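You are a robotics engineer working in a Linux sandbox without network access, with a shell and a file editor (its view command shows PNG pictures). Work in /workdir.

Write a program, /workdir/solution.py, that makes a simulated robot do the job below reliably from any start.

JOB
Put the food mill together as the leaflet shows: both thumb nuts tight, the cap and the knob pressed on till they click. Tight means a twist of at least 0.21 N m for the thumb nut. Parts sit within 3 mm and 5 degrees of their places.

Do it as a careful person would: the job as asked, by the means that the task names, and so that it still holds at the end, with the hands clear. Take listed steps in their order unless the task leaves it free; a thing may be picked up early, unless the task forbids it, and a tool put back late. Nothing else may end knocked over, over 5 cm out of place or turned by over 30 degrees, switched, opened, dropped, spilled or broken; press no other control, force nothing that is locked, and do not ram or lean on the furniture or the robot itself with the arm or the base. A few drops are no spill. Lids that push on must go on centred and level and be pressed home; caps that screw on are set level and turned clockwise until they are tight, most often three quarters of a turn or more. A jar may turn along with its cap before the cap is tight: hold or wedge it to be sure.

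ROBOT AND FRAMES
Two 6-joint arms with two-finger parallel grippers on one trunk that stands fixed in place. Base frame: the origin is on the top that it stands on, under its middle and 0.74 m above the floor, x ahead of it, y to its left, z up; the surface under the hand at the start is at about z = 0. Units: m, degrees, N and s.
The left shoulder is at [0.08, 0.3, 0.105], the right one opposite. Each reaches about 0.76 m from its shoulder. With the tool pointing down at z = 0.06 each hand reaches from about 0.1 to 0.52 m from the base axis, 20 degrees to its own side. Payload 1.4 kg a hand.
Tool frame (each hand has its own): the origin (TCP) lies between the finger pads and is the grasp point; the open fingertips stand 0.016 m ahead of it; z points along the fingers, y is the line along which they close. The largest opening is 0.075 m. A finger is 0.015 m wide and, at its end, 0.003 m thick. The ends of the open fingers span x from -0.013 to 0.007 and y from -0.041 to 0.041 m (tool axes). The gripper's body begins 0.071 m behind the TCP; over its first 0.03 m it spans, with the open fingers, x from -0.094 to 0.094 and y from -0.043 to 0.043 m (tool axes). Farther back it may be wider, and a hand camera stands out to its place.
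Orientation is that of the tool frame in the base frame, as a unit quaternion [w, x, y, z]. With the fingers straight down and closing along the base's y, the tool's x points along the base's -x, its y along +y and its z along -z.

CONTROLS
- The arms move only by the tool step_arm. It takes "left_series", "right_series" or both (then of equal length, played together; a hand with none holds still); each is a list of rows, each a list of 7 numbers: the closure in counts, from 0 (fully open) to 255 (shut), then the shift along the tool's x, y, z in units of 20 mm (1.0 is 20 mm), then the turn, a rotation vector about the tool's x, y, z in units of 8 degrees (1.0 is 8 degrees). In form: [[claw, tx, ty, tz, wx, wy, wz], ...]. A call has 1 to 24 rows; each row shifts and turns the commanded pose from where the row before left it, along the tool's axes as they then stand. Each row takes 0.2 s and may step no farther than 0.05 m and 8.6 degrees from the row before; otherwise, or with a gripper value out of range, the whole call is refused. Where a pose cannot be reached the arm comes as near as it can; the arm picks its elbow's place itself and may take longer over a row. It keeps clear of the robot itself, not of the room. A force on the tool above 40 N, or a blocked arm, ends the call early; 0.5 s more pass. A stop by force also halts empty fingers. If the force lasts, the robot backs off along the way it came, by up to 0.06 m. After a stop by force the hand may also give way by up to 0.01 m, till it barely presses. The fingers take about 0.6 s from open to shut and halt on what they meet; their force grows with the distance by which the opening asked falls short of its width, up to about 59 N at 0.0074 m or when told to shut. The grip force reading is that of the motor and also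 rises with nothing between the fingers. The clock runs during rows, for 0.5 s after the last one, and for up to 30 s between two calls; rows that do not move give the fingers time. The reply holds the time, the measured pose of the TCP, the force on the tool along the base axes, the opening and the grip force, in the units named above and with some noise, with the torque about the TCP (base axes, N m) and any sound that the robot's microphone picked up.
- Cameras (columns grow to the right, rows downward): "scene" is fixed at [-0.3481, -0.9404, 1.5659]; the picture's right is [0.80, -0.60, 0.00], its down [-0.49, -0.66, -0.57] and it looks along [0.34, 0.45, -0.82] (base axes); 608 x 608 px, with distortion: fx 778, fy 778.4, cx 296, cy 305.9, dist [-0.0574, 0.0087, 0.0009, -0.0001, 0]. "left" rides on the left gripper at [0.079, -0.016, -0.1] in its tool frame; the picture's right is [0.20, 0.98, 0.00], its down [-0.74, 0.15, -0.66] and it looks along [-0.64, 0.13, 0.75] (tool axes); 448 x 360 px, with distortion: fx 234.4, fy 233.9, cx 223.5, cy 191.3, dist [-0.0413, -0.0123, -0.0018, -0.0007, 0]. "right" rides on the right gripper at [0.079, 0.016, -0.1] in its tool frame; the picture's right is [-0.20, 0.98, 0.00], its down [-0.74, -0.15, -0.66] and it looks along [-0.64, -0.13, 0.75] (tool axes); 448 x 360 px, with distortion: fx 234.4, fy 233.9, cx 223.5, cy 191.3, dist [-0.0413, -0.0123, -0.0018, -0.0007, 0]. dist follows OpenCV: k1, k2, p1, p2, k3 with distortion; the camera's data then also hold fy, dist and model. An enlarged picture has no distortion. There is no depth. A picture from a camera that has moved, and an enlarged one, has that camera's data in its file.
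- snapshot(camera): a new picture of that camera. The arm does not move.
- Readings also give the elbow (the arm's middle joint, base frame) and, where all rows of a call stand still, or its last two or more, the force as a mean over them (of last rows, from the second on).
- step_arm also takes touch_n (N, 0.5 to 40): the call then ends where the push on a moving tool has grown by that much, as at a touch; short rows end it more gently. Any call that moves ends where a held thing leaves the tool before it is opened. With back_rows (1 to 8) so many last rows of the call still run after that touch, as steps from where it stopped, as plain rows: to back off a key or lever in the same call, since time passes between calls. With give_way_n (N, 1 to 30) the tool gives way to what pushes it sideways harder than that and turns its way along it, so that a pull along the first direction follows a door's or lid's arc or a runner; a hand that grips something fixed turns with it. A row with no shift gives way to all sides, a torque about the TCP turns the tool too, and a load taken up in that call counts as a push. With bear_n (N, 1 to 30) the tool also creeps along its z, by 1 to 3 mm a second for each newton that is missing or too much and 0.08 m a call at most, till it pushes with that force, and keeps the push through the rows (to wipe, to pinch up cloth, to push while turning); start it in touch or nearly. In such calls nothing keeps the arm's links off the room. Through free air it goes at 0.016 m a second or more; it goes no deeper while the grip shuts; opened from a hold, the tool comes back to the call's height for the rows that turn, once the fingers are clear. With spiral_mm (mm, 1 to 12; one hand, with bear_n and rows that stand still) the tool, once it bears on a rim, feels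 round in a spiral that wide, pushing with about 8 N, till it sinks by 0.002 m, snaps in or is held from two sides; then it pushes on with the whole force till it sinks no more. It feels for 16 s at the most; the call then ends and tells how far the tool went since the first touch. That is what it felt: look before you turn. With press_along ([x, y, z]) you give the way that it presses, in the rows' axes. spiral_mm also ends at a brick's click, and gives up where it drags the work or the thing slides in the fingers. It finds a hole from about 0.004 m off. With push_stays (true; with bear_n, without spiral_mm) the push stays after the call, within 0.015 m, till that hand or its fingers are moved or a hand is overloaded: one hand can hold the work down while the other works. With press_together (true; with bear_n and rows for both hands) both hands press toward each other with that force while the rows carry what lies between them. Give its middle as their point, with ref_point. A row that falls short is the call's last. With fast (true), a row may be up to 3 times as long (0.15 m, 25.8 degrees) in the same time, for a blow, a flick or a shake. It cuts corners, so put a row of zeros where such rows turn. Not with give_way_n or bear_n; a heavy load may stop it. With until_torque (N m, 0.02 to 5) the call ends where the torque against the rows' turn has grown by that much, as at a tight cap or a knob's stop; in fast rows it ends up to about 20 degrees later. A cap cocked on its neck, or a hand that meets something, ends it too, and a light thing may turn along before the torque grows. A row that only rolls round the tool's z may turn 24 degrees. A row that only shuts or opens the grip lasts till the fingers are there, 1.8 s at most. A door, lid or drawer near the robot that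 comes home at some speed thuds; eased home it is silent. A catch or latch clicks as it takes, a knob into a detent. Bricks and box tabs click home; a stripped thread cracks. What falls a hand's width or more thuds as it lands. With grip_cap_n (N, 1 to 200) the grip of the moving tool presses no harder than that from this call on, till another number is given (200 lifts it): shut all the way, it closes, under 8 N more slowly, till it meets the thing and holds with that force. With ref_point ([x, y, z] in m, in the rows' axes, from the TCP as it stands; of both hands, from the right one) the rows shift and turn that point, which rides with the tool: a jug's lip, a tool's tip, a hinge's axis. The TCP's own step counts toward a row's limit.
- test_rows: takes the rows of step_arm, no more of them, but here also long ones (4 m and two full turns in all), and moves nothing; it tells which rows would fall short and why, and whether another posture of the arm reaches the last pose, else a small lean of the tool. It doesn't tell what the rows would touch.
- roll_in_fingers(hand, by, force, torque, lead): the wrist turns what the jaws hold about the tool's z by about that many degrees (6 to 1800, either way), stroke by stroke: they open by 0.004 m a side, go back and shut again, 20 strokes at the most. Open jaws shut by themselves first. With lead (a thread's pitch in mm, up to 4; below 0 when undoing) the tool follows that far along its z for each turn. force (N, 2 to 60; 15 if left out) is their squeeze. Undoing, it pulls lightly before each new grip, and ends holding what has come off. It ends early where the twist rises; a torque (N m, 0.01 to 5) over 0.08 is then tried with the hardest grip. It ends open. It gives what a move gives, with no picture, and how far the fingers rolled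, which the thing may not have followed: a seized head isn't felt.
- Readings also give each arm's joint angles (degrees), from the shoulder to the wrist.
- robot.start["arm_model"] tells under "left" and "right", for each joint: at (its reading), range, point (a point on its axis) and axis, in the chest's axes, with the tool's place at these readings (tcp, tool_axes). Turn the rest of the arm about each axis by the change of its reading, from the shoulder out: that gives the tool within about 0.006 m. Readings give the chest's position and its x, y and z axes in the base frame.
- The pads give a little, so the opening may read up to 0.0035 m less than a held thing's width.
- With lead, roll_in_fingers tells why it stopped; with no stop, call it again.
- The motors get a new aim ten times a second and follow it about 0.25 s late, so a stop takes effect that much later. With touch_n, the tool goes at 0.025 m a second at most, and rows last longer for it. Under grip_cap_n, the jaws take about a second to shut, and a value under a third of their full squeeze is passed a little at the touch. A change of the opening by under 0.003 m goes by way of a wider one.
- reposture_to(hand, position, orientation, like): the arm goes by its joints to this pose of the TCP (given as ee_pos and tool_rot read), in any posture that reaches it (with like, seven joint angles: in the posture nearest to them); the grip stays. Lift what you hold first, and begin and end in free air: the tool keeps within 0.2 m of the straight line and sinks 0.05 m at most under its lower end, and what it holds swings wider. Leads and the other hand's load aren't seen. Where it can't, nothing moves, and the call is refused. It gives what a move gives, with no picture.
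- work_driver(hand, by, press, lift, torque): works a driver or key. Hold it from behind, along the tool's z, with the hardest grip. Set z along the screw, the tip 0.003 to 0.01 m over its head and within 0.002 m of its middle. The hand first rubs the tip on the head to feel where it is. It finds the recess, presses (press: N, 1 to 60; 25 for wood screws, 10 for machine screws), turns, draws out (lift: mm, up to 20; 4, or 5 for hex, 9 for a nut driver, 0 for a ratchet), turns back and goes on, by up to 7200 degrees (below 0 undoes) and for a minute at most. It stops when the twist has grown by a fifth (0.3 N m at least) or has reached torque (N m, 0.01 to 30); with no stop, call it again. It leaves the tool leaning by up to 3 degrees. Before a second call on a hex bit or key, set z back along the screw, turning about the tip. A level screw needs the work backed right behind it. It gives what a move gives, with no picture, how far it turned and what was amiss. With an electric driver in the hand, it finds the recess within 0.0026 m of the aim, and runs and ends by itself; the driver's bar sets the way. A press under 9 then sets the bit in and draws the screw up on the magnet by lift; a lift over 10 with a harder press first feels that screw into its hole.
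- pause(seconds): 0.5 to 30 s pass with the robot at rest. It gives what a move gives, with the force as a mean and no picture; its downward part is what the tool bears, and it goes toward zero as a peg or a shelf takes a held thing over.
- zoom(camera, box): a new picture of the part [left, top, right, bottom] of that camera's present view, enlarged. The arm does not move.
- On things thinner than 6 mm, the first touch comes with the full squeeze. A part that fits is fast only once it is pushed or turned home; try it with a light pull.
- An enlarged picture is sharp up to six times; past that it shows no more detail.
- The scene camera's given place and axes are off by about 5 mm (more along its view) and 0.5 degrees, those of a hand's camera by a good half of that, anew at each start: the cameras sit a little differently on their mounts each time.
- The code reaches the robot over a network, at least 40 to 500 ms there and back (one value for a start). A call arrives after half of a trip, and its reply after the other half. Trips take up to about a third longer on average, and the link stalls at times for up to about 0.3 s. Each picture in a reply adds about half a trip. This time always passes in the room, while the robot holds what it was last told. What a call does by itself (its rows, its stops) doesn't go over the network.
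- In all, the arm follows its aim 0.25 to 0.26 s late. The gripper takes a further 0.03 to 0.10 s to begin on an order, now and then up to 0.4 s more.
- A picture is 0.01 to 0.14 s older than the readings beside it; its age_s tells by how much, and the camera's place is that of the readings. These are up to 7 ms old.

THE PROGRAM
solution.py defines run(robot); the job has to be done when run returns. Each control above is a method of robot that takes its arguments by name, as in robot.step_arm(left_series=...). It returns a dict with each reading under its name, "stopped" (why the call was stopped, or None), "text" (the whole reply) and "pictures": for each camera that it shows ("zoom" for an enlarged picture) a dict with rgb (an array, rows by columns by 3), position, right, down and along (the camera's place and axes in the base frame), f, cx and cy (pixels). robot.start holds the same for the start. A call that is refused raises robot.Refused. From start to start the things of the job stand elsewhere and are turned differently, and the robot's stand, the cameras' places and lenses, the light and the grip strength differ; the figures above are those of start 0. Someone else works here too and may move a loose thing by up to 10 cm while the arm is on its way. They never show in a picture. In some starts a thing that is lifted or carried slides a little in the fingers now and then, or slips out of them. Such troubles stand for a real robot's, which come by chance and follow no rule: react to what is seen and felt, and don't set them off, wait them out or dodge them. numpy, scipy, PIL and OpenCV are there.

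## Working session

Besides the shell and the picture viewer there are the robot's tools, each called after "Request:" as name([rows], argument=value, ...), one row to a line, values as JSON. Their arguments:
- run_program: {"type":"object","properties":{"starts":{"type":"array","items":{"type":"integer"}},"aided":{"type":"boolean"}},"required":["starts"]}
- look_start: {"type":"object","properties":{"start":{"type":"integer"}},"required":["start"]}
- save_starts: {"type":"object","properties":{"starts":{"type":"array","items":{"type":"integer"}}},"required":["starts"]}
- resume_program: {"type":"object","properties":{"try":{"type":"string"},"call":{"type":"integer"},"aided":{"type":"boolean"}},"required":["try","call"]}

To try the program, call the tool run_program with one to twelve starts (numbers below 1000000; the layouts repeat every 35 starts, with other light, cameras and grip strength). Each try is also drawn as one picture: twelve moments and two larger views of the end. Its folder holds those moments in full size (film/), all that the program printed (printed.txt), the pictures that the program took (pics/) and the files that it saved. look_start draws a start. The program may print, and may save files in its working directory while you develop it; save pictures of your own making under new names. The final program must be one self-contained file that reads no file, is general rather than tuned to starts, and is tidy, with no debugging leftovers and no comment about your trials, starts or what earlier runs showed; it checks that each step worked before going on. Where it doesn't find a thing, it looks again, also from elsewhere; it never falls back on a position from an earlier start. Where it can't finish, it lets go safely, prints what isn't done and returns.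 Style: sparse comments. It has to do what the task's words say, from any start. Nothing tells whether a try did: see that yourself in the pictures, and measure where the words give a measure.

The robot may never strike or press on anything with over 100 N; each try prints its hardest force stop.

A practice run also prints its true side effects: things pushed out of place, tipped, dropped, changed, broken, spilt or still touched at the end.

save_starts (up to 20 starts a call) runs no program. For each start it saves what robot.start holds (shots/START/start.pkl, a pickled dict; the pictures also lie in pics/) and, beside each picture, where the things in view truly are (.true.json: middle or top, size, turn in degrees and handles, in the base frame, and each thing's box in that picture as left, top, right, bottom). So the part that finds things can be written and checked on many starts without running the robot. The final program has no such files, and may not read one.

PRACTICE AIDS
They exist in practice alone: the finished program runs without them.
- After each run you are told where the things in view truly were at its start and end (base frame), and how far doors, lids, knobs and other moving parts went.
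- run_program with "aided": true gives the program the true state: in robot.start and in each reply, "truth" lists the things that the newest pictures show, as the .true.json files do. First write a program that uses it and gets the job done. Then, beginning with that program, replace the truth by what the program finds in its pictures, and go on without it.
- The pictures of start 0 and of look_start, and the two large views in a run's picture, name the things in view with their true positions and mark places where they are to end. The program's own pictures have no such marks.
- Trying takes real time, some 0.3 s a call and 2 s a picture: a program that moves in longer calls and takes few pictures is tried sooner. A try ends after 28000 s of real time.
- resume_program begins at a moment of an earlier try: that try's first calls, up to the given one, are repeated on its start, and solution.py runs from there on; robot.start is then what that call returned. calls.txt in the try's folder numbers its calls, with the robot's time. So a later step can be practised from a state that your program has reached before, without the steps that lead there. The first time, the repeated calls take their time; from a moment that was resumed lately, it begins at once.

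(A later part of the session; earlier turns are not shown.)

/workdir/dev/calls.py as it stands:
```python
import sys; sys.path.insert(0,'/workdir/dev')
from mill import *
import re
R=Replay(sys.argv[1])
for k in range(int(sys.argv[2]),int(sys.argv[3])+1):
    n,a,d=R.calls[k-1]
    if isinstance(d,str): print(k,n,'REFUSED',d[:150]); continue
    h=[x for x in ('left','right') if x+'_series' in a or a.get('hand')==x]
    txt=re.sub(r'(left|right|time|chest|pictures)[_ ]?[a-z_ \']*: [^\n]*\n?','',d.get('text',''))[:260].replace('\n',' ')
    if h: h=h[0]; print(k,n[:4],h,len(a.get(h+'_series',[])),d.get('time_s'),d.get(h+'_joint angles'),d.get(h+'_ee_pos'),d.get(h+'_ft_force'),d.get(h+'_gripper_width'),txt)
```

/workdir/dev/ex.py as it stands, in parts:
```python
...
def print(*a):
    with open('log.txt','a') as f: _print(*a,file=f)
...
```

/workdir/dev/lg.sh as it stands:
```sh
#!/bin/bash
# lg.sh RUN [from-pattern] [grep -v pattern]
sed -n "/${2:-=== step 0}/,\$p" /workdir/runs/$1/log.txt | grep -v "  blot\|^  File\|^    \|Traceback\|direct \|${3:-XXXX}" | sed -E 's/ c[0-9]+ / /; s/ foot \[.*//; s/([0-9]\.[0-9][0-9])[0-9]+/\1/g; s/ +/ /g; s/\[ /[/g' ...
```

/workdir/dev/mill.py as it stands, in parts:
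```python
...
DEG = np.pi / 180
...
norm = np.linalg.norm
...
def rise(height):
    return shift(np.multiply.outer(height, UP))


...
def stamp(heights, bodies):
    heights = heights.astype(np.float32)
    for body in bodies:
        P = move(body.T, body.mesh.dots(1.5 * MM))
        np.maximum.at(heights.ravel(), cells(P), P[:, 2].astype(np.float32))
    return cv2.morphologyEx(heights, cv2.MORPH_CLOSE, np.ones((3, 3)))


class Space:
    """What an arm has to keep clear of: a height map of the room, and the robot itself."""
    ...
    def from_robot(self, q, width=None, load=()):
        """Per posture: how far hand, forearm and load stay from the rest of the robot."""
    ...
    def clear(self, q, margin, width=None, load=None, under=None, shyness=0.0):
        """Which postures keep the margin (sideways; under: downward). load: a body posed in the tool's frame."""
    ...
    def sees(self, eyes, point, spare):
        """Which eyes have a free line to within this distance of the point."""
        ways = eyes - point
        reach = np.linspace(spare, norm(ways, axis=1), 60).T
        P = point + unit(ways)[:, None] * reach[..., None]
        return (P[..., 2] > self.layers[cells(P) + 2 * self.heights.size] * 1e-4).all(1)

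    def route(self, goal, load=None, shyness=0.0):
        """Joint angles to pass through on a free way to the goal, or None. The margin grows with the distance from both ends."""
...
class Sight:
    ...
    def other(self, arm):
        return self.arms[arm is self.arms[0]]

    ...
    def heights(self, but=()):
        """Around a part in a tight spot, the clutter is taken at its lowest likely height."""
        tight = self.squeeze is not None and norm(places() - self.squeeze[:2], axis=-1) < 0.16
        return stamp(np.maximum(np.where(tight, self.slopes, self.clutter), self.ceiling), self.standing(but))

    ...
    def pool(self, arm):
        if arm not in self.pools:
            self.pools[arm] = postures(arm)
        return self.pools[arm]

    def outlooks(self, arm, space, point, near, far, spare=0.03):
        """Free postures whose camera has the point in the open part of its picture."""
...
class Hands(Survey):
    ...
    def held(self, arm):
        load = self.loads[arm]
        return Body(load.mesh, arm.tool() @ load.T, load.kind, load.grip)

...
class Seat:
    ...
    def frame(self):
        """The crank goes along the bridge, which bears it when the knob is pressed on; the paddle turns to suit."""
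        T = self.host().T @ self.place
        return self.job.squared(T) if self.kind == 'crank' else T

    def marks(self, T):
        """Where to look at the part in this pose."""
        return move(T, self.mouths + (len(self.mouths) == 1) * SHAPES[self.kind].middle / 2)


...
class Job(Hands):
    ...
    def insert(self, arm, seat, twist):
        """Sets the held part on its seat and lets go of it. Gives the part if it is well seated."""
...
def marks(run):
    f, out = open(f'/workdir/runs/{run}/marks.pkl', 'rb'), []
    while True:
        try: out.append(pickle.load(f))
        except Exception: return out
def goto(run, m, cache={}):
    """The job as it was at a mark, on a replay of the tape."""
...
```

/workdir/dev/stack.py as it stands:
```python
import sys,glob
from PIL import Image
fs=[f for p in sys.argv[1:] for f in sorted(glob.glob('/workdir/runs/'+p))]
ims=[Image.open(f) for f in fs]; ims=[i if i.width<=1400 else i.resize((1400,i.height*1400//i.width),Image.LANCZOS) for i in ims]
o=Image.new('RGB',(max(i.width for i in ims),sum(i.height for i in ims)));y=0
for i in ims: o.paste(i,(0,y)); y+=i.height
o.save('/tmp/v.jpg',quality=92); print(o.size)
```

```bash
cd /workdir; W=170 dev/lg.sh 025_start120 "parts " "cal\|scan" | head -22 | cut -c1-420; grep -n "later" runs/025_start120/log.txt | cut -c1-100; W=170 dev/lg.sh 025_start120 "=== step 6" "cal\|scan\|held" | head -24
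```

```text
 181.1 #95 parts bowl[0.38 -0.50 0.04] bridge[0.41 -0.26 0.03 ] hopper[0.38 0.02 0.04] sieve[0.22 -0.07 0.02] paddle[0.13 0.06 0.04] tube[0.20 -0.44 0.06] tube[0.27 -0.44
 181.1 #95 later knob 3.64 3.64
 181.1 #95 later bush 2.94 2.94
 181.1 #95 later nut 1.87 1.87
 181.1 #95 later nut inf inf
 215.9 #105 inspect nut 0.43 [0.14 -0.28 0.01] [-0.05 4.91 3.18] 0.56
 215.9 #105 later cap 3.06 3.06
 215.9 #105 === step 0 tube
 232.5 #114 inspect tube 0.83 [0.27 -0.44 0.06] [0.99 -2.33 -0.62] 0.45
 232.5 #114 plan tube 1.78 right True pitch 15.00 False None
 241.3 #118 pregrasp tube 0.72 [-1.33 0.57 -0.01] [-0.51]
 245.4 #120 at grasp [-0.29 -0.16 -0.74] [-0.1 -0.1 0.7]
 246.8 #121 gripped 20.80 [-0.09 -0.65 -1.22]
 250.8 #124 in hand tube 0.90 moved [-0.80 -0.23 0.26 ] [-0.19 1.34 0.05] [-0.42]
 250.8 #125 stack [np.float64(0.86)] [-0.73 -0.81] 0.01
 263.1 #132 measure tube [1, 1, 1] 0.94 0.80 moved [-0.98 1.11 1.37] [-0.18 -1.39 -0.27] st [0.4 0.8 -0.6]
 266.6 #136 measure tube [1, 1, 1] 0.87 0.79 moved [0.36 -0.52 0.58] [0.10 0.04 -0.06] st [0.5 0.8 -0.8]
 269.1 #137 line up 0.72 [8.84] settled 0.55
 272.1 #138 slid 116.70 115.09 [0.2 -0.3] [0.6 0.8 1.2]
 274.2 #139 slid 107.09 105.94 [0.2 0.1] [0.8 0.6 1. ]
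 276.7 #140 slid 90.94 89.70 [1. -0.4] [0.5 1.9 0.7]
 281.0 #142 slid 61.70 60.76 [0.4 -1. ] [2.1 0.4 1.4]
42: 181.1 #95 c27 later knob 3.647 3.647
43: 181.1 #95 c27 later bush 2.945 2.945
44: 181.1 #95 c28 later nut 1.870 1.870
45: 181.1 #95 c28 later nut inf inf
48: 215.9 #105 c32 later cap 3.065 3.065
 696.9 #407 === step 6 bush
 717.9 #418 inspect bush 0.77 [0.12 -0.59 0.01] [-1.61 1.77 1.49] 89.56
 717.9 #418 plan bush 5.98 right True pitch 52.50 False None
 725.7 #421 pregrasp bush 0.59 [3.75 5.23 0.00] [-2.78]
 733.1 #425 at grasp [-1.33 -1.71 3.42] [-6.4 -0.2 8. ]
 735.7 #426 TROUBLE the fingers are blocked at the bush 
 745.0 #433 inspect bush 0.81 [0.13 -0.59 0.01] [-1.62 -1.30 2.73] 88.56
 745.0 #433 ground [4.29 4.29]
 745.0 #433 plan bush 7.76 right True pitch 60.00 False None
 756.9 #438 pregrasp bush 0.78 [-3.18 -0.97 0.00] [2.49]
 763.2 #442 at grasp [0.78 -1.15 4.68] [5. 0.8 10.4]
 765.5 #443 TROUBLE the fingers are blocked at the bush 
 774.9 #450 inspect bush 0.87 [0.12 -0.59 0.01] [1.35 -0.88 0.72] 90.16
 774.9 #450 ground [3.59 3.59]
 774.9 #450 plan bush 10.77 right True pitch 60.00 False None
 786.2 #455 pregrasp bush 0.79 [2.58 1.01 0.00] [1.92]
 793.8 #459 at grasp [-2.06 1.75 4.91] [-12.4 7.2 17.4]
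 796.3 #460 TROUBLE the fingers are blocked at the bush 
 805.5 #467 inspect bush 0.67 [0.13 -0.59 0.01] [-0.88 0.69 1.62] 88.55
 805.5 #467 ground [3.59 3.59]
 805.5 #467 plan bush 9.01 right False pitch 37.50 False [0.13 -0.59 0.01]
 818.4 #472 pregrasp bush 0.37 [10.69 0.17 0.95] [6.14]
 825.9 #476 at grasp [-2.39 -0.92 2.90] [-9.3 3.1 10.6]
 827.3 #477 gripped 23.20 [10.71 -1.07 2.85]
```

```bash
cd /workdir; cat src/80_grips.py
```

```text
# ---------------------------------------------------------------- ways to hold the parts

class Grip:
    """A family of grasps (tool poses in the part's frame). Lengths are given in mm and angles in degrees.

    steep: the largest pitch at which the part can be set on its seat. hinge: the part's axis to tip it about.
    """

    def __init__(self, kind, width, opening, frames, pitches, aheads, steep=90, hinge=1, askew=False):
        self.kind, self.width, self.opening, self.hinge, self.askew = kind, width * MM, opening * MM, hinge, askew
        self.narrow = self.width + (7 + 3 * askew) * MM       # the least opening that goes round the part
        pitch, ahead = (np.tile(a.ravel(), len(frames)) for a in np.meshgrid(pitches, aheads))
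        grasps = np.repeat(frames, len(pitch) // len(frames), 0) @ DOWN @ turn(1, pitch * DEG) @ rise(-ahead * MM)
        grasps = grasps @ shift([4 * MM * askew, 0, 0])
        hand, near = gripper(opening, 1).dots(6 * MM), cKDTree(SHAPES[kind].dots(3 * MM))
        free = near.query(move(grasps, hand), distance_upper_bound=0.01)[0].min(1) > 2 * MM
        self.grasps, pitch = grasps[free], abs(pitch[free])
        self.costs = np.minimum(pitch, 180 - pitch) / 40 + (ahead[free] - min(aheads)) / 8 + 8 * askew * abs(self.grasps[:, 2, 1])
        self.seat_costs = np.where(pitch <= steep, 2 * pitch / steep, np.inf)

    def holds(self, width):
        return max(self.width - 5 * MM, 1.1 * MM) < width < self.width + (3.5 + 7 * self.askew) * MM

    def only(self, chosen):
        few = copy.copy(self)
        few.grasps = self.grasps[chosen]
        return few


def axial(*heights):
    return rise(np.multiply(heights, MM))


def on_rim(radius, height, slope, bearings):
    at = shift([0, radius * MM, height * MM]) @ turn(0, -slope * DEG)
    return each(turn(2, bearings), each(at, HALVES) @ shift([-3 * MM, 0, 0]))


def along(xs, height, rolls=(0,)):
    return each(shift([[x * MM, 0, height * MM] for x in xs]), each(turn(0, np.multiply(rolls, DEG)), HALVES))


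def askew(height):
    return axial(height) @ turn(0, np.array([-25, -13, 0, 13, 25]) * DEG)


def reversible(turns, length):
    return np.vstack([turns, each(rise(length * MM) @ turn(0, np.pi), turns)])


ROUND, HALVES, QUARTERS = (turn(2, degrees(0, 360, step)) for step in (15, 180, 90))
ALL_WAYS = np.r_[-180:180:7.5]
UNROUND = {'hopper': HALVES, 'paddle': HALVES, 'bridge': reversible(HALVES, 10), 'crank': ROUND[:1]}
SYMMETRIES = {**dict.fromkeys(SHAPES, ROUND), 'tube': reversible(ROUND, 95), 'bush': reversible(ROUND, 27), **UNROUND}
GRIPS = {kind: Grip(kind, *rest) for kind, *rest in [
    ('tube', 21.7, 38, axial(62, 76), np.r_[-90:91:7.5], [4]),
    ('bowl', 4, 26, on_rim(65.3, 36.5, 21.5, 0), np.r_[-40:41:8], [8]),
    ('hopper', 2.5, 26, on_rim(74.2, 50.2, 32.5, degrees(-52, 53, 13)), np.r_[-40:41:8], [8]),
    ('sieve', 12.2, 28, axial(11), np.r_[-45:46:7.5], [9.5, 12]),
    ('paddle', 12.8, 28, each(axial(50), ROUND[:12]), np.r_[-75:76:7.5], [4]),
    ('bush', 23.8, 38, axial(15), np.r_[-90:91:7.5], [4, 7, 10]),
    ('bridge', 27.7, 44, along([0, -25, 25], 5), np.r_[-35:36:5], [5, 8, 13]),
    ('nut', 29.8, 44, axial(11), np.r_[ALL_WAYS, -4, 4, -11, 11], [7, 9.5, 12], 11),
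    ('crank', 24.2, 38, along([28], 5.5), np.r_[-35:36:5], [6, 9, 12.5]),
    ('knob', 29.8, 44, axial(27), ALL_WAYS, [4, 8], 53),
    ('cap', 21.8, 36, axial(8), ALL_WAYS, [8, 10, 12.5], 53)]}
# Grips that only serve to set a part down again: out of a tight spot, or right side up.
MAKESHIFTS = [
    Grip('bush', 23.8, 42, askew(15), ALL_WAYS, [8, 13, 18], askew=True),
    Grip('nut', 29.8, 44, askew(11), ALL_WAYS, [11, 14], askew=True),
    Grip('knob', 29.8, 46, askew(27), ALL_WAYS, [8, 13], askew=True),
    Grip('cap', 21.8, 37, askew(9), ALL_WAYS, [12, 14.5], askew=True),
    Grip('sieve', 2.7, 20, shift([37 * MM, 0, 1.35 * MM]) @ turn(1, np.pi / 2) @ QUARTERS[1::2], np.r_[-45:46:9], [7]),
    Grip('paddle', 12.8, 28, each(axial(50), ROUND[:12]), [-90, -82, 82, 90], [4]),
    Grip('bridge', 27.7, 44, along([-95, -70, 70, 95], 5), np.r_[-35:36:7], [5, 8, 13]),
    Grip('bridge', 10, 28, along([-70, -25, 25, 70], 5, [-90, 90]), np.r_[-30:31:10], [6], hinge=0),
    Grip('crank', 10.9, 28, along([28], 5.5, [-90, 90]), np.r_[-30:31:10], [7], hinge=0),
    Grip('crank', 24.2, 38, along([28], 5.5, [180]), np.r_[-40:41:10], [7, 11], hinge=0)]
# From how far tipped a part that is let go falls onto its base (degrees).
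RIGHTING = dict(tube=0, bowl=0, hopper=0, sieve=60, paddle=45, bush=20, bridge=52, nut=20, crank=50, knob=15, cap=24)


def equivalents(part):
    T = part.T
    if part.kind not in UNROUND and abs(T[2, 2]) < 0.99:
        T = T @ turn(2, np.arctan2(T[2, 1], T[2, 0]))
    return each(T, SYMMETRIES[part.kind])


def rate(space, grip, poses, travel=0.012, most_lean=6, wary=None):
    """Per pose of a part and grasp: how awkward it is to hold it there and raise it; inf where that cannot be done."""
    arm, bridge = space.arm, grip.kind == 'bridge'
    tools, pivots = each(poses, grip.grasps), np.repeat(poses, len(grip.grasps), 0)
    q, costs, k = np.zeros((len(tools), 6)), np.zeros(len(tools)), np.flatnonzero(tools[:, 2, 2] < -0.4)
    q[k] = arm.solve(tools[k])
    k = k[arm.leeway(q[k]) > 1]
    gaps = space.from_robot(q[k], grip.opening)
    costs[k] = 60 * np.maximum(0.04 - gaps, 0) + 400 * np.maximum(0.012 - gaps, 0)
    k, hand = k[gaps > MM], arm.hand(grip.opening).dots(9 * MM)
    k = k[space.over(tools[k], arm.hand(grip.narrow).dots(9 * MM), 2 * MM) > MM]
    for stop, most, weight in ((rise(travel + 3 * MM) @ tools, most_lean, 0.5), (tools @ rise(-0.02), 12, 0),
                               (tools @ rise(-0.045), 20, 0)):
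        about = pivots[k, :3, 3] + travel * UP if weight else stop[k, :3, 3]
        there, leans = arm.lean(stop[k], about, most, pivots[k, :3, 0] if weight and bridge else None)
        ok = np.isfinite(leans)
        ok[ok] = space.clear(there[ok], 2 * MM, grip.narrow, under=MM)
        k = k[ok]
        costs[k] += weight * leans[ok] + 2 / (2 + arm.leeway(there[ok]))
    costs[k] += 8 / (2 + arm.leeway(q[k])) + abs(q[k, 4:]) @ [0.8, 0.3]
    costs[k] += 25 * np.maximum(norm(tools[k, :2, 3] - arm.base[:2], axis=1) - 0.45, 0)
    for margin, penalty in ((2, 2.5), (4, 1.2), (6, 0.6), (10, 0.3)):
        costs[k] += penalty * (space.over(tools[k], hand, margin * MM) < MM)
    if wary:
        costs[k] += 100 * np.maximum(-wary.over(tools[k], hand, 4 * MM), 0)
    out = np.full(len(tools), np.inf)
    out[k] = costs[k]
    return out.reshape(len(poses), -1)
```

```bash
cd /workdir; W=150 dev/lg.sh 025_start65 "=== step 8" "cal\|scan\|held" | head -26;  W=150 dev/lg.sh 025_start68 "=== step 7" "cal\|scan\|held\|slid" | head -70; python dev/stack.py '025_start120/fits/0105*' '025_start68/fits/0740*' '025_start68/fits/073*insp*'
```

```text
 798.0 #529 === step 8 nut
 813.5 #538 inspect nut 0.76 [0.14 -0.55 0.02] [-1.27 1.39 9.44] 53.80
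 813.5 #538 ground [7.29 7.29]
 813.5 #538 plan nut 4.13 right True pitch 0.00 False None
 824.6 #543 pregrasp nut 0.69 [2.38 -1.19 0.19] [-2.19]
 832.0 #548 at grasp [-3.38 -2.93 4.43] [-14. -2.5 14.5]
 834.4 #549 TROUBLE the fingers are blocked at the nut 
 841.8 #556 inspect nut 0.79 [0.15 -0.55 0.02 ] [1.92 0.73 -1.06] 54.45
 841.8 #556 plan nut 5.65 right True pitch 11.00 False None
 848.6 #559 pregrasp nut 0.72 [0.84 0.49 0.01] [2.52]
 854.9 #563 at grasp [-3.33 -2.03 4.71] [-10.5 3.6 15.9]
 857.2 #564 TROUBLE the fingers are blocked at the nut 
 865.8 #571 inspect nut 0.78 [0.15 -0.55 0.02] [0.33 -1.07 1.51] 53.92
 865.8 #571 plan nut 8.48 right True pitch 0.00 False None
 872.7 #574 pregrasp nut 0.67 [-1.60 -0.08 -0.09] [0.74]
 879.9 #579 at grasp [-3.39 -2.19 5.61] [-14.4 -1.3 16.3]
 882.3 #580 TROUBLE the fingers are blocked at the nut 
 888.8 #587 inspect nut 0.80 [0.15 -0.55 0.02 ] [0.30 -0.42 -0.92] 53.77
 888.8 #587 plan nut 9.26 right True pitch 11.00 False [0.15 -0.55 0.02 ]
 895.4 #590 pregrasp nut 0.74 [1.22 0.47 0.08] [2.15]
 903.8 #596 at grasp [-0.70 0.94 -1.20] [-0.1 0.7 -0.6]
 905.4 #597 gripped 28.30 [0.02 0.24 0.04]
 909.2 #600 in hand nut 0.84 moved [0.40 0.28 0.42] [-0.06 -0.59 -0.51] [-0.02]
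 909.2 #601 stack [np.float64(0.91)] [-0.48 -0.22] -0.00
 931.3 #611 measure nut [1, 1, 1] 0.82 0.80 moved [-1.05 0.83 0.43] [-0.73 -0.53 -0.25] st [-2.4 5.2 -0.4]
 934.9 #616 measure nut [1, 1, 1] 0.87 0.78 moved [0.06 0.16 -0.10] [-0.15 0.12 -0.32] st [-2.5 5.6 -0.4]
 875.3 #529 === step 7 bridge
 891.4 #537 inspect bridge 0.81 [0.41 0.03 0.03 ] [0.41 -2.55 -1.96 ] 0.34
 891.4 #537 plan bridge 2.85 left True pitch 15.00 False None
 898.0 #541 pregrasp bridge 0.80 [-2.28 0.62 -0.00] [1.20]
 903.0 #544 at grasp [0.60 0.04 0.18] [1.5 -1.3 1. ]
 904.3 #545 gripped 27.50 [-0.78 0.75 -0.30]
 908.3 #548 in hand bridge 0.92 moved [1.05 -0.31 0.12] [-1.93 0.43 0.77] [-0.24]
 908.3 #549 stack [np.float64(0.84)] [-0.21 0.29] 0.13
 920.8 #559 measure bridge [2, 2, 2] 0.84 0.78 moved [-0.28 -0.44 0.18] [0.91 -0.49 -0.37] st [-0.3 0.2 0.5]
 927.3 #567 measure bridge [2, 2, 2] 0.87 0.80 moved [0.18 0.00 0.34] [0.22 -0.22 -0.04] st [-1.5 -0.4 1.4]
 932.5 #569 line up 1.05 [2.09 0.21] settled 0.33
 944.1 #573 rubbed 17.37 8.17 2.66 [-2.1 1.9 -2.9]
 953.3 #576 rubbed 7.45 5.13 3.01 [-2.8 3.4 -0.2]
 962.4 #582 pecked 5.02 [0.3 0.4] [-100.9 1.7 7.8]
 972.0 #585 rubbed 4.80 3.46 3.21 [0.2 3.1 0.5]
 974.3 #592 measure bridge [2, 2, 2] 0.91 0.69 moved [-0.26 0.44 1.11] [-0.08 2.46 -0.29 ] st [-0.4 -0.9 -0.5]
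 974.3 #592 reached 6.47
 984.8 #601 measure bridge [2, 2, 2] 0.89 0.64 moved [0.36 -1.33 -0.91] [-0.61 -0.09 0.42] st [0.5 -1.4 -0.7]
 990.0 #603 line up 1.71 [1.83 0.94] settled 0.36
1001.8 #607 rubbed 12.49 13.77 0.52 [-2.9 2.2 1.1]
1009.9 #612 pecked 12.96 [-0.3 0.8] [-102.4 0.5 15.4]
1019.5 #615 rubbed 12.94 13.38 1.63 [1. -1. 4.3]
1028.7 #621 pecked 12.96 [-0.3 1.6] [-102.8 1. 14.3]
1038.0 #624 rubbed 13.11 12.76 0.38 [-3.2 3.3 0.2]
1047.1 #630 pecked 12.58 [1.2 0.7] [-101.6 -0. 12.9]
1049.6 #637 measure bridge [2, 2, 2] 0.89 0.70 moved [-0.08 0.76 0.45] [0.15 0.64 -0.28] st [0.5 -1. -1.1]
1049.6 #637 reached 13.34
1059.5 #646 measure bridge [2, 2, 2] 0.79 0.69 moved [-0.12 0.59 0.48] [-0.67 0.36 0.10] st [1.1 -1.3 -0.7]
1065.8 #649 line up 2.28 [5.59 2.97] settled 0.63
1077.5 #653 rubbed 18.01 10.96 1.54 [-1.1 -0.2 -0.6]
1086.4 #656 rubbed 9.42 8.49 3.06 [0.3 1.9 1.9]
1095.8 #662 pecked 8.10 [0.1 0.3] [-102.3 -0.7 10.2]
1105.1 #665 rubbed 8.44 6.66 1.84 [-0.9 -0.6 1.7]
1114.2 #671 pecked 6.28 [-0.5 0.5] [-102.8 -0.8 8.8]
1123.8 #674 rubbed 6.33 4.34 3.04 [-2.9 4.3 -1.3]
1126.2 #681 measure bridge [2, 2, 2] 0.84 0.63 moved [-0.31 0.75 2.31] [0.93 3.04 -0.57] st [0.1 -2.1 -1.2]
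1126.2 #681 reached 8.41
1137.1 #684 TROUBLE the bridge does not go down onto its seat 
1153.8 #690 stack [np.float64(0.8)] [0.80 -0.42] -0.46
1166.8 #700 measure bridge [2, 2, 2] 0.86 0.56 moved [0.18 0.22 -0.38] [0.00 -0.25 0.14] st [-1.6 0.1 1.4]
1172.6 #708 measure bridge [2, 2, 2] 0.89 0.56 moved [0.09 -0.41 -0.63 ] [-0.36 0.13 0.04] st [-2.6 -0.1 1.5]
1177.7 #710 line up 2.04 [6.70 2.97] settled 0.24
1192.6 #716 rubbed 8.22 -0.34 0.63 [-1. 1.8 -2.4]
1197.6 #725 measure bridge [2, 2, 2] 0.92 0.64 moved [1.05 2.35 1.36] [0.06 -0.37 -0.01] st [0.1 2.2 1.5]
1197.6 #725 seated? bridge 0.92 1.37 [0.67 0.94] 0.18
1197.6 #725 TRUE 
1197.6 #725 === step 8 nut
1214.0 #735 inspect nut 0.84 [0.36 0.04 0.02] [0.50 0.09 0.05] 0.70
1214.0 #735 plan nut 5.06 left True pitch 4.00 False None
1225.0 #740 pregrasp nut 0.00 [0. 0. 0.] [0.]
1225.0 #740 TROUBLE the nut is no longer where it was 
1233.8 #747 inspect nut 0.80 [0.36 0.04 0.02] [-1.88 -0.78 1.16] 0.19
1233.8 #747 plan nut 7.65 left True pitch 7.50 False None
1240.2 #750 pregrasp nut 0.00 [0. 0. 0.] [0.]
1240.2 #750 TROUBLE the nut is no longer where it was 
1249.9 #757 inspect nut 0.82 [0.36 0.04 0.02] [0.74 1.93 0.60] 0.44
1249.9 #757 plan nut 9.06 left True pitch 0.00 False None
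1255.1 #760 pregrasp nut 0.00 [0. 0. 0.] [0.]
1255.1 #760 TROUBLE the nut is no longer where it was 
1266.1 #767 inspect nut 0.75 [0.36 0.04 0.02] [-0.59 -1.12 -0.02] 0.42
1266.1 #767 plan nut 11.44 left True pitch 7.50 False [0.36 0.04 0.02]
1275.0 #771 pregrasp nut 0.00 [0. 0. 0.] [0.]
1275.0 #771 TROUBLE the nut is no longer where it was 
1284.4 #777 inspect nut 0.74 [0.36 0.04 0.02] [0.18 0.21 0.45 ] 0.46
1284.4 #777 plan nut 11.93 right True pitch 11.00 False [0.36 0.04 0.02]
1297.0 #781 fell short [-0.03 -0.96 1.12 -6.47 0.21 0.11]
1297.0 #782 pregrasp nut 0.78 [-2.05 3.79 0.00] [2.58]
1306.8 #787 at grasp [0.73 1.68 0.35] [-3. -3.5 1.5]
1308.1 #788 gripped 0.20 [0.64 1.77 0.35]
1312.2 #790 TROUBLE the fingers missed the nut 
(1344, 1074)
```

View /tmp/v.jpg

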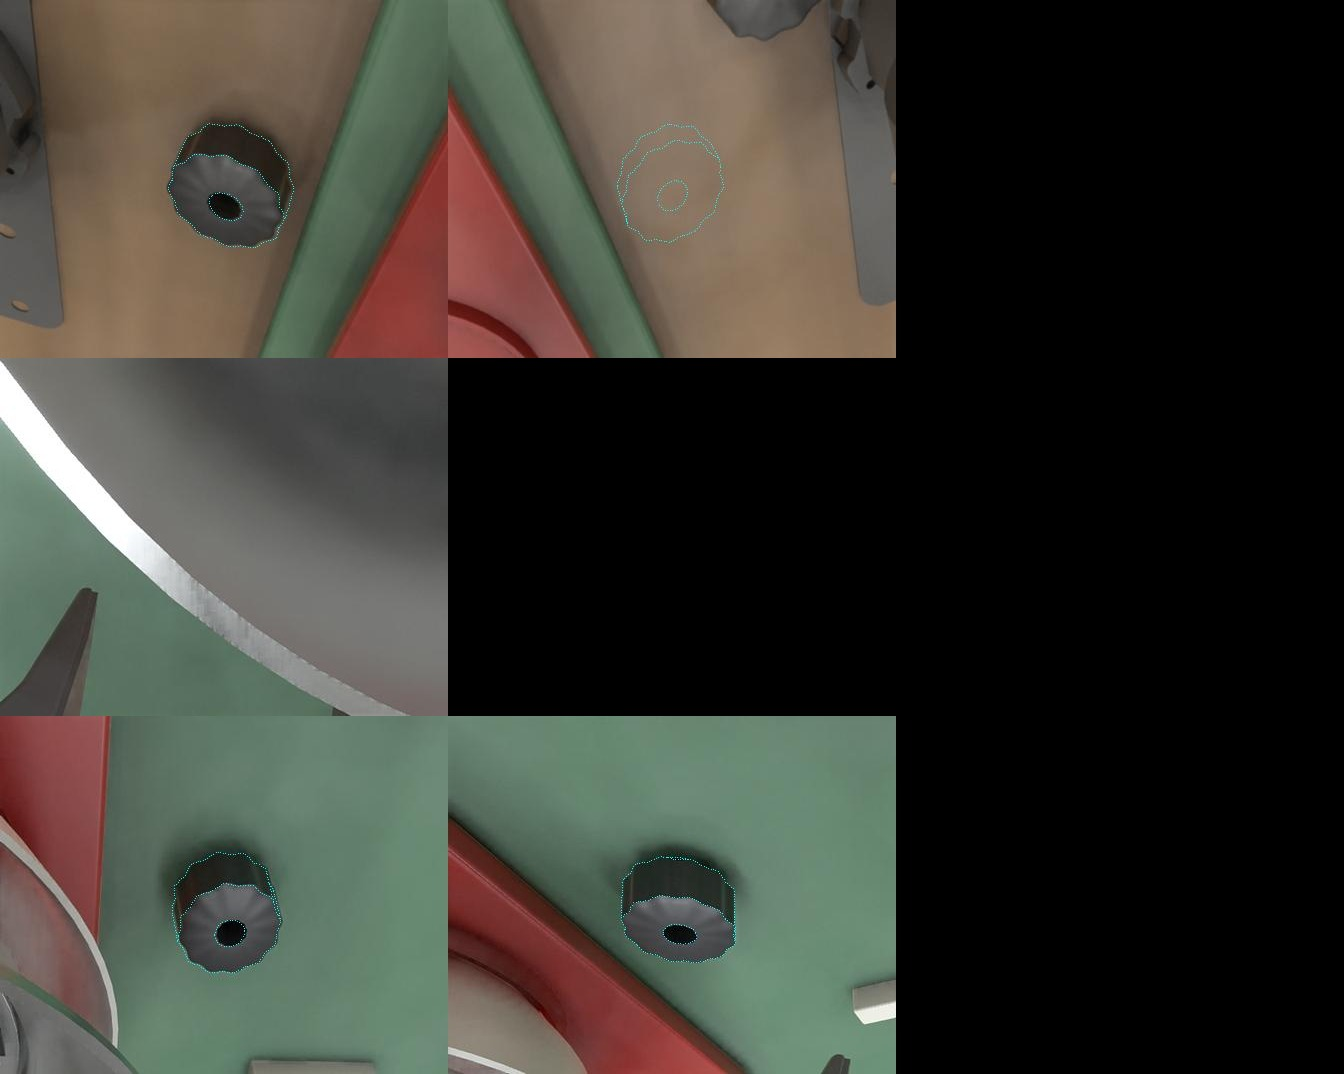

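```bash
cd /workdir; for s in 38 39 40 41 43 44 71 64 65 68 122; do echo -n "$s: "; grep -E "pressed|HEARD|=== step 12" runs/025_start$s/log.txt | python -c "
import sys,re
o=''
for l in sys.stdin:
    if 'HEARD' in l: o+='*'+l.split()[-1][0]
    elif '===' in l: o+=' | '
    else:
        v=[float(x) for x in re.findall(r'-?\d+\.\d*(?:e-?\d+)?',l.split('pressed')[1])]; o+=f'{v[0]:.1f}mm {(v[1]**2+v[2]**2)**.5:.1f}° {v[6]:.0f}N, '
print(o)"; done; W=140 dev/lg.sh 025_start71 "=== step 0" "cal\|scan\|held" | awk -F'#' '{split($2,a," "); if (a[1]>=125 && a[1]<=262) print}' | grep -v slid | head -44
```

```text
38: 5.7mm 0.2° 2N, 1.5mm 0.4° 3N, *s0.4mm 0.8° 4N,  | 2.3mm 1.2° 4N, *s0.9mm 1.3° 9N, 
39: 5.5mm 0.2° 0N, 1.2mm 0.3° 3N, *s0.5mm 1.2° 7N,  | 2.7mm 0.9° 6N, 2.1mm 1.4° 8N, *s1.0mm 1.3° 14N, 
40: 5.3mm 0.2° 2N, 1.7mm 0.7° 3N, *s0.4mm 1.0° 5N,  | 3.4mm 0.8° 6N, *s1.9mm 1.1° 10N, 
41: 1.5mm 0.1° 2N, *s0.3mm 0.5° 5N,  | 2.2mm 0.8° 4N, 1.7mm 1.3° 8N, *s0.3mm 1.4° 12N, 
43: 4.9mm 0.3° 2N, 1.2mm 0.3° 2N, *s0.0mm 1.2° 5N,  | 2.1mm 1.1° 6N, *s1.2mm 1.4° 10N, 
44: 1.8mm 0.3° 3N, *s0.8mm 1.0° 4N,  | 3.1mm 1.2° 6N, 2.3mm 1.5° 9N, *s0.1mm 0.9° 9N, 
71: 4.7mm 0.4° 4N, 3.6mm 0.6° 2N, *s2.6mm 0.7° 5N,  | 2.8mm 0.4° 4N, 2.2mm 1.2° 6N, 1.8mm 1.3° 4N, 1.4mm 1.3° 6N, *s-0.1mm 0.3° 7N, 
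64: 5.1mm 0.4° 0N, 1.4mm 0.4° 3N, *s0.6mm 1.1° 6N,  | 2.7mm 1.1° 4N, 2.2mm 1.4° 7N, *s-0.3mm 1.0° 8N, 
65: 6.0mm 0.2° 0N, 1.5mm 0.0° 3N, *s0.4mm 0.7° 8N,  | 2.5mm 1.2° 5N, *s1.0mm 1.0° 8N, 
68: 1.8mm 0.2° 2N, 1.3mm 0.9° 4N, *s0.1mm 1.1° 2N,  | 1.8mm 0.5° 4N, 1.1mm 1.6° 6N, 0.7mm 1.4° 4N, 0.1mm 1.2° 7N, -0.7mm 1.1° 8N, *s-1.6mm 0.8° 9N, 
122: 6.2mm 0.0° 1N, 1.7mm 0.2° 2N, *s0.8mm 0.9° 5N,  | 2.9mm 1.0° 5N, 2.6mm 1.6° 9N, *s1.2mm 1.3° 12N, 
 238.2 #129 pecked 127.85 [0.2 0.7] [-0.4 0.7 129. ]
 249.3 #135 pecked 128.06 [0.9 -0.1] [0.6 1.5 128.5]
 257.7 #139 pecked 128.06 [1.3 0.4] [1.4 0.1 130.7]
 265.9 #142 pecked 128.06 [1.4 0.3] [1.7 0.2 130.7]
 276.4 #148 pecked 127.79 [0.7 1.9] [0.1 1.6 128.5]
 285.9 #153 pecked 128.07 [0.3 -2.2] [0.6 -2.7 128.2]
 289.7 #155 measure tube [1] 0.85 0.90 moved [-0.47 -0.80 -0.11] [-0.01 1.61 0.00] st [5.4 9.6 0.5]
 289.7 #155 reached 127.85
 291.8 #158 measure tube [1] 0.86 0.95 moved [0.2 -0.32 0.71] [-0. 0.42 0.03] st [5.9 8.6 0.5]
 294.9 #160 line up 1.70 [3.76] settled 0.31
 303.7 #164 pecked 128.63 [0.2 1.2] [0.3 1. 131.5]
 311.1 #167 pecked 128.82 [1.8 0.2] [1.7 -0.1 132.3]
 319.6 #171 pecked 128.64 [-0.5 -1.7] [-0.3 -1.7 132.5]
 329.2 #176 pecked 128.73 [-1.4 -0.6] [-0.7 -0.2 132.3]
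 338.4 #181 pecked 128.62 [0.8 1. ] [-0.4 -0.2 129.3]
 349.1 #187 pecked 128.83 [-1.9 -0.3] [-1.7 -0.8 130.8]
 353.1 #189 measure tube [1] 0.81 0.87 moved [0.47 0.45 -0.94] [-0.00 -0.22 0.00] st [5.7 9. 0.5]
 353.1 #189 reached 127.98
 356.4 #192 measure tube [1] 0.81 0.95 moved [-0.94 0.25 -0.09 ] [0.00 -0.03 0.02] st [4. 8.1 0.5]
 360.9 #196 line up 1.70 [5.50] settled 2.14
 360.9 #197 measure tube [1] 0.85 0.87 moved [0.78 -0.31 -0.17] [0.03 -0.13 -0.05] st [5.2 8. 0.6]
 362.1 #198 line up 1.70 [6.39] settled 0.61
 370.8 #202 pecked 126.89 [-0.4 0.1] [-0.1 0.3 129.5]
 381.6 #208 pecked 127.29 [-0.4 -0.7] [0.4 -1.2 128.2]
 390.8 #213 pecked 127.39 [0.9 1.3] [0.5 1.5 127.5]
 398.9 #217 pecked 127.28 [-1.3 -1.2] [-1.3 -1.6 131.2]
 408.2 #222 pecked 127.37 [0.1 -1.9] [0.3 -1.4 127.9]
 417.7 #227 pecked 127.28 [1.9 0.8] [2.1 1.3 127.9]
 421.1 #229 measure tube [1] 0.83 0.97 moved [-0.13 -0.32 0.54] [-0.05 0.62 0.03] st [5.1 7.8 0.6]
 421.1 #229 reached 127.74
 423.1 #230 TROUBLE the tube does not go down onto its seat 
 432.4 #235 stack [np.float64(0.81)] [-0.19 0.04] -0.14
 438.9 #238 measure tube [1] 0.81 0.98 moved [0.57 1.37 -0.25] [0.05 -0.88 -0.07] st [1.6 6.3 0.2]
 442.2 #241 measure tube [1] 0.83 1.00 moved [-0.76 -1.70 0.58] [-0.01 1.25 0.03 ] st [0.2 5.2 0.1]
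 447.8 #245 line up 1.07 [5.54] settled 1.42
 463.8 #253 pecked 96.49 [0.1 -0.8] [0.2 -0.6 99. ]
 477.5 #261 pecked 61.76 [-0.1 0. ] [-0.5 0.8 62.2]
```

```bash
cd /workdir; sed -n 1,94p src/60_sight.py; sed -n 124,140p src/60_sight.py; python dev/calls.py 025_start71 108 124 | cut -c1-170
```

```text
# ---------------------------------------------------------------- looking

def rig_colours(rgb):
    """Masks of the board's green and the foot's red."""
    r, g, b = np.moveaxis(cv2.blur(rgb, (3, 3)).astype(np.float32) + 2, -1, 0)
    return (g > 1.12 * r) & (g > 1.06 * b), (r > 1.45 * g) & (r * b > 1.45 * g * g) & (r > 45)


def overhead(view, image, z, shrink=1):
    """The image laid out on the grid's cells at this height; 0 outside the view."""
    H = view.on_level(z) @ FROM_CELL @ np.diag([shrink, shrink, 1])
    size = GRID[1] // shrink, GRID[0] // shrink
    out = cv2.warpPerspective(image, H, size, flags=cv2.INTER_NEAREST | cv2.WARP_INVERSE_MAP)
    rows, columns = np.arange(size[1], dtype=np.float32), np.arange(size[0], dtype=np.float32)
    depth = np.add.outer(np.float32(H[2, 1]) * rows + np.float32(H[2, 2]), np.float32(H[2, 0]) * columns)
    return out * ((depth > 0.02) & (depth < (0.5 if view.arm else 9)))


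class Sight:
    """The cameras, their calibration, and the moves that looking takes."""

    def __init__(self, robot):
        self.robot, self.arms = robot, []
        self.arms += [Arm(robot, name, self.report) for name in ('left', 'right')]
        self.wholes = {arm: View(robot.start['pictures'][arm.name if arm else 'scene']) for arm in self.arms + [None]}
        self.mast = Body(Mesh(*[rod(*piece) for piece in MAST]), np.eye(4))
        self.scene_fix, self.foot, self.board = np.eye(4), None, None
        self.parts, self.loads, self.pools, self.ceiling = [], {}, {}, 0.115
        near = np.min([norm(places() - arm.base[:2], axis=-1) for arm in self.arms], axis=0) < 0.43
        self.clutter = self.unseen = np.where(near, 0.16, 0.3).astype(np.float32)
        self.slopes, self.squeeze, self.sounds = self.clutter, None, []

    def report(self, reply):
        for arm in self.arms:
            if arm.name + '_ee_pos' in reply:
                arm.read(reply)
        self.sounds += [sound for sound in ('snap', 'click', 'pop') if sound in str(reply.get('heard'))]
        log('HEARD', reply['heard']) if reply.get('heard') else None  # DEV

    def other(self, arm):
        return self.arms[arm is self.arms[0]]

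    def standing(self, but=()):
        return [b for b in [self.foot] + self.parts if b is not None and b not in but]

    def heights(self, but=()):
        """Around a part in a tight spot, the clutter is taken at its lowest likely height."""
        tight = self.squeeze is not None and norm(places() - self.squeeze[:2], axis=-1) < 0.16
        return stamp(np.maximum(np.where(tight, self.slopes, self.clutter), self.ceiling), self.standing(but))

    def space(self, arm, but=()):
        return Space(self.heights(but), arm, self.other(arm))

    def snap(self, arm, box=None):
        """A picture from this arm's camera (None: the scene camera), enlarged if a box is given."""
        name = arm.name if arm else 'scene'
        reply = self.robot.snapshot(camera=name) if box is None else self.robot.zoom(camera=name, box=box)
        self.report(reply)
        view = View(reply['pictures'][name if box is None else 'zoom'])
        view.screens = [self.mast] + [b for a in self.arms for b in a.bodies()[:3 if a is arm else None]]
        if arm:
            q = arm.solve(shift(arm.drift) @ view.T @ inv(arm.given_lens))
            view.arm, view.q, view.width = arm, q if abs(q - arm.reading).max() < 2 * DEG else arm.reading, arm.width
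            self.repose(view)
        else:
            view.T = self.scene_fix @ view.T
        keep_view(view)  # DEV
        return view

    def repose(self, view):
        arm = view.arm
        view.T = arm.tool(view.q + arm.offset) @ arm.lens
        view.riders = [(arm.hand(view.width), inv(arm.lens))]

    def open_to(self, camera, point, radius, carrier):
        """How much of the place around the point the robot leaves open to a camera with this pose."""
        P = move(inv(camera), point + radius * SIDES[::8] * [1, 1, 0.6])
        screens = [(b.mesh, inv(camera) @ b.T) for a in self.arms if a is not carrier for b in a.bodies()]
        screens += [(carrier.hand(), inv(carrier.lens))] if carrier else []
        return 1 - np.any([hidden(P, mesh, M, 0) for mesh, M in screens], axis=0).mean()

    def zoom(self, arm, point, radius):
        """An enlarged picture around the point; None if that is out of view."""
        whole = self.wholes[arm]
        camera = arm.tool() @ arm.lens if arm else self.scene_fix @ whole.T
        P = move(inv(camera), point)
        if P[2] < 0.03 or not whole.shows(whole.pixel(P), 8) or self.open_to(camera, point, radius / 2, arm) < 0.15:
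            return None
        half = np.clip(whole.f * radius * norm(P) / P[2] ** 2 / whole.size[1], 1 / 12, 0.5) * whole.size
        u = np.clip(whole.pixel(P), half, whole.size - half)
        return self.snap(arm, np.round(np.r_[u - half, u + half]).astype(int).tolist())

    def outlooks(self, arm, space, point, near, far, spare=0.03):
        """Free postures whose camera has the point in the open part of its picture."""
        q, cameras = self.pool(arm)
        P = ((point - cameras[:, :3, 3])[:, None] @ cameras[:, :3, :3])[:, 0]
        x, y = P[:, 0] / P[:, 2], P[:, 1] / P[:, 2]
        good = (P[:, 2] > 0) & (abs(x) < 0.45) & (abs(y + 0.42) < 0.18) & (abs(norm(P, axis=1) - (near + far) / 2) < (far - near) / 2)
        k = rng.permutation(np.flatnonzero(good))[:500]
        k = k[space.clear(q[k], 0.02, load=self.loads.get(arm), shyness=0.006)]
        k = k[space.sees(cameras[k, :3, 3], point, spare)] if spare else k
        lines = point + np.linspace(0.1, 0.8, 8)[:, None] * (cameras[k, None, :3, 3] - point)
        k = k[np.all([to_segment(lines, a[:, None], b[:, None]).min(1) > r + 0.012 for a, b, r in arm.limbs(q[k])[:3]], axis=0)]
        return q[k], cameras[k]

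    def rise_from_start(self):
        for arm in self.arms:
            T = arm.tool()
            outward = unit((T[:3, 3] - arm.base) * [1, 1, 0])
110 step right 24 210.8 [67.4, 29.9, 0.0, 25.7, 73.5, 94.9, 7.5] [0.2517, 0.1387, 0.3368] [-0.7, -2.4, -2.6] 0.021 
111 step right 8 213.1 [67.3, 39.2, 0.0, 28.5, 81.0, 94.2, 7.8] [0.2504, 0.1387, 0.2301] [0.8, 1.6, 1.4] 0.021 
113 step right 6 215.2 [67.2, 42.3, 0.0, 23.3, 82.6, 94.2, 7.7] [0.2539, 0.1449, 0.229] [-2.8, -4.1, -2.7] 0.021 
114 repo right 0 216.1 [67.3, 42.5, 0.0, 23.3, 82.7, 94.3, 7.8] [0.2533, 0.1455, 0.2279] [1.6, 3.8, 2.9] 0.021 
116 step right 6 218.2 [67.0, 41.7, 0.0, 25.4, 80.7, 94.0, 7.7] [0.2559, 0.1482, 0.2264] [-0.5, -0.2, -1.2] 0.021 
117 step right 2 219.3 [67.0, 40.6, 0.0, 28.5, 78.1, 94.1, 7.7] [0.2582, 0.1515, 0.2232] [-0.1, 3.8, 2.4] 0.021 
118 step right 2 220.3 [67.0, 40.6, 0.0, 28.7, 78.0, 93.9, 7.5] [0.2578, 0.1512, 0.2228] [-0.3, 1.5, 2.1] 0.021 
119 step right 6 222.1 [67.0, 41.2, 0.0, 26.7, 79.5, 94.0, 7.6] [0.2575, 0.1498, 0.2255] [-0.5, -2.3, -2.3] 0.021 
121 step right 11 225.2 [66.9, 34.7, 0.0, 39.5, 71.4, 94.2, 7.6] [0.2577, 0.1479, 0.2236] [1.5, 4.6, 4.2] 0.021 
122 step right 2 226.2 [66.9, 34.2, 0.0, 40.5, 70.7, 94.1, 7.4] [0.2578, 0.1479, 0.2236] [1.6, 5.1, 5.2] 0.021 
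123 step right 2 227.5 [66.9, 33.1, 0.0, 42.4, 69.2, 94.2, 7.3] [0.2581, 0.1477, 0.2239] [1.2, 5.4, 4.9] 0.021 
124 step right 13 230.7 [67.0, 31.2, 0.0, 46.2, 66.5, 94.2, 7.4] [0.2568, 0.148, 0.2232] [-0.1, 1.4, 5.5] 0.021 
```

```bash
cd /workdir; cat > /tmp/w71.py <<'E'
import sys; sys.path.insert(0,'/workdir/dev')
from mill import *
np.set_printoptions(precision=2, suppress=True, linewidth=200)
for run,n in (('025_start71',111),('024_start32',114)):
    M=marks(run)
    m=[m for m in M if m[0]>=n and m[1]=='measure'][0]; S,(worker,part,seat)=goto(run,m); print(m[0])
    arm=S.other(worker)
    marks_=seat.marks(seat.frame() @ rise(seat.travel)); point=marks_.mean(0)
    space = Space(stamp(S.heights(), [S.held(a) for a in S.loads]), arm, worker)
    q, cameras = arm and S.pool(arm)
    P = ((point - cameras[:, :3, 3])[:, None] @ cameras[:, :3, :3])[:, 0]
    x, y = P[:, 0] / P[:, 2], P[:, 1] / P[:, 2]; near,far=.24,.62
    good = (P[:, 2] > 0) & (abs(x) < 0.45) & (abs(y + 0.42) < 0.18) & (abs(norm(P, axis=1) - (near + far) / 2) < (far - near) / 2)
    k=np.flatnonzero(good); print('point',point,'good',len(k), 'q now',arm.q/DEG, 'from robot now', space.from_robot(arm.q[None]))
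    k = k[space.clear(q[k], 0.02, shyness=0.006)]; print('clear',len(k))
    k = k[space.sees(cameras[k, :3, 3], point, 0.13)]; print('sees',len(k))
    q2,c2=S.outlooks(arm, space, point, 0.24, 0.62, 0.13); print('final',len(q2))
    for qq,c in list(zip(q2,c2))[:5]: print(qq/DEG,c[:3,3], space.route(qq,None,0.003) is not None)
    # wider
    good = (P[:, 2] > 0) & (abs(x) < 0.7) & (abs(y + 0.3) < 0.35) & (abs(norm(P, axis=1) - (0.18 + far) / 2) < (far - 0.18) / 2)
    k=np.flatnonzero(good); k = k[space.clear(q[k], 0.02, shyness=0.006)]; print('wide clear',len(k))
E
python /tmp/w71.py
```

```text
111
point [0.26 0.14 0.18] good 19 q now [ 25.1  -38.23 112.08  80.41  -0.27  -0.3 ] from robot now [0.04]
clear 0
sees 0
final 0
wide clear 1
115
point [0.26 0.14 0.18] good 10 q now [ 24.87 -37.68 112.73  79.88   0.14   0.14] from robot now [0.04]
clear 0
sees 0
final 0
wide clear 2
```

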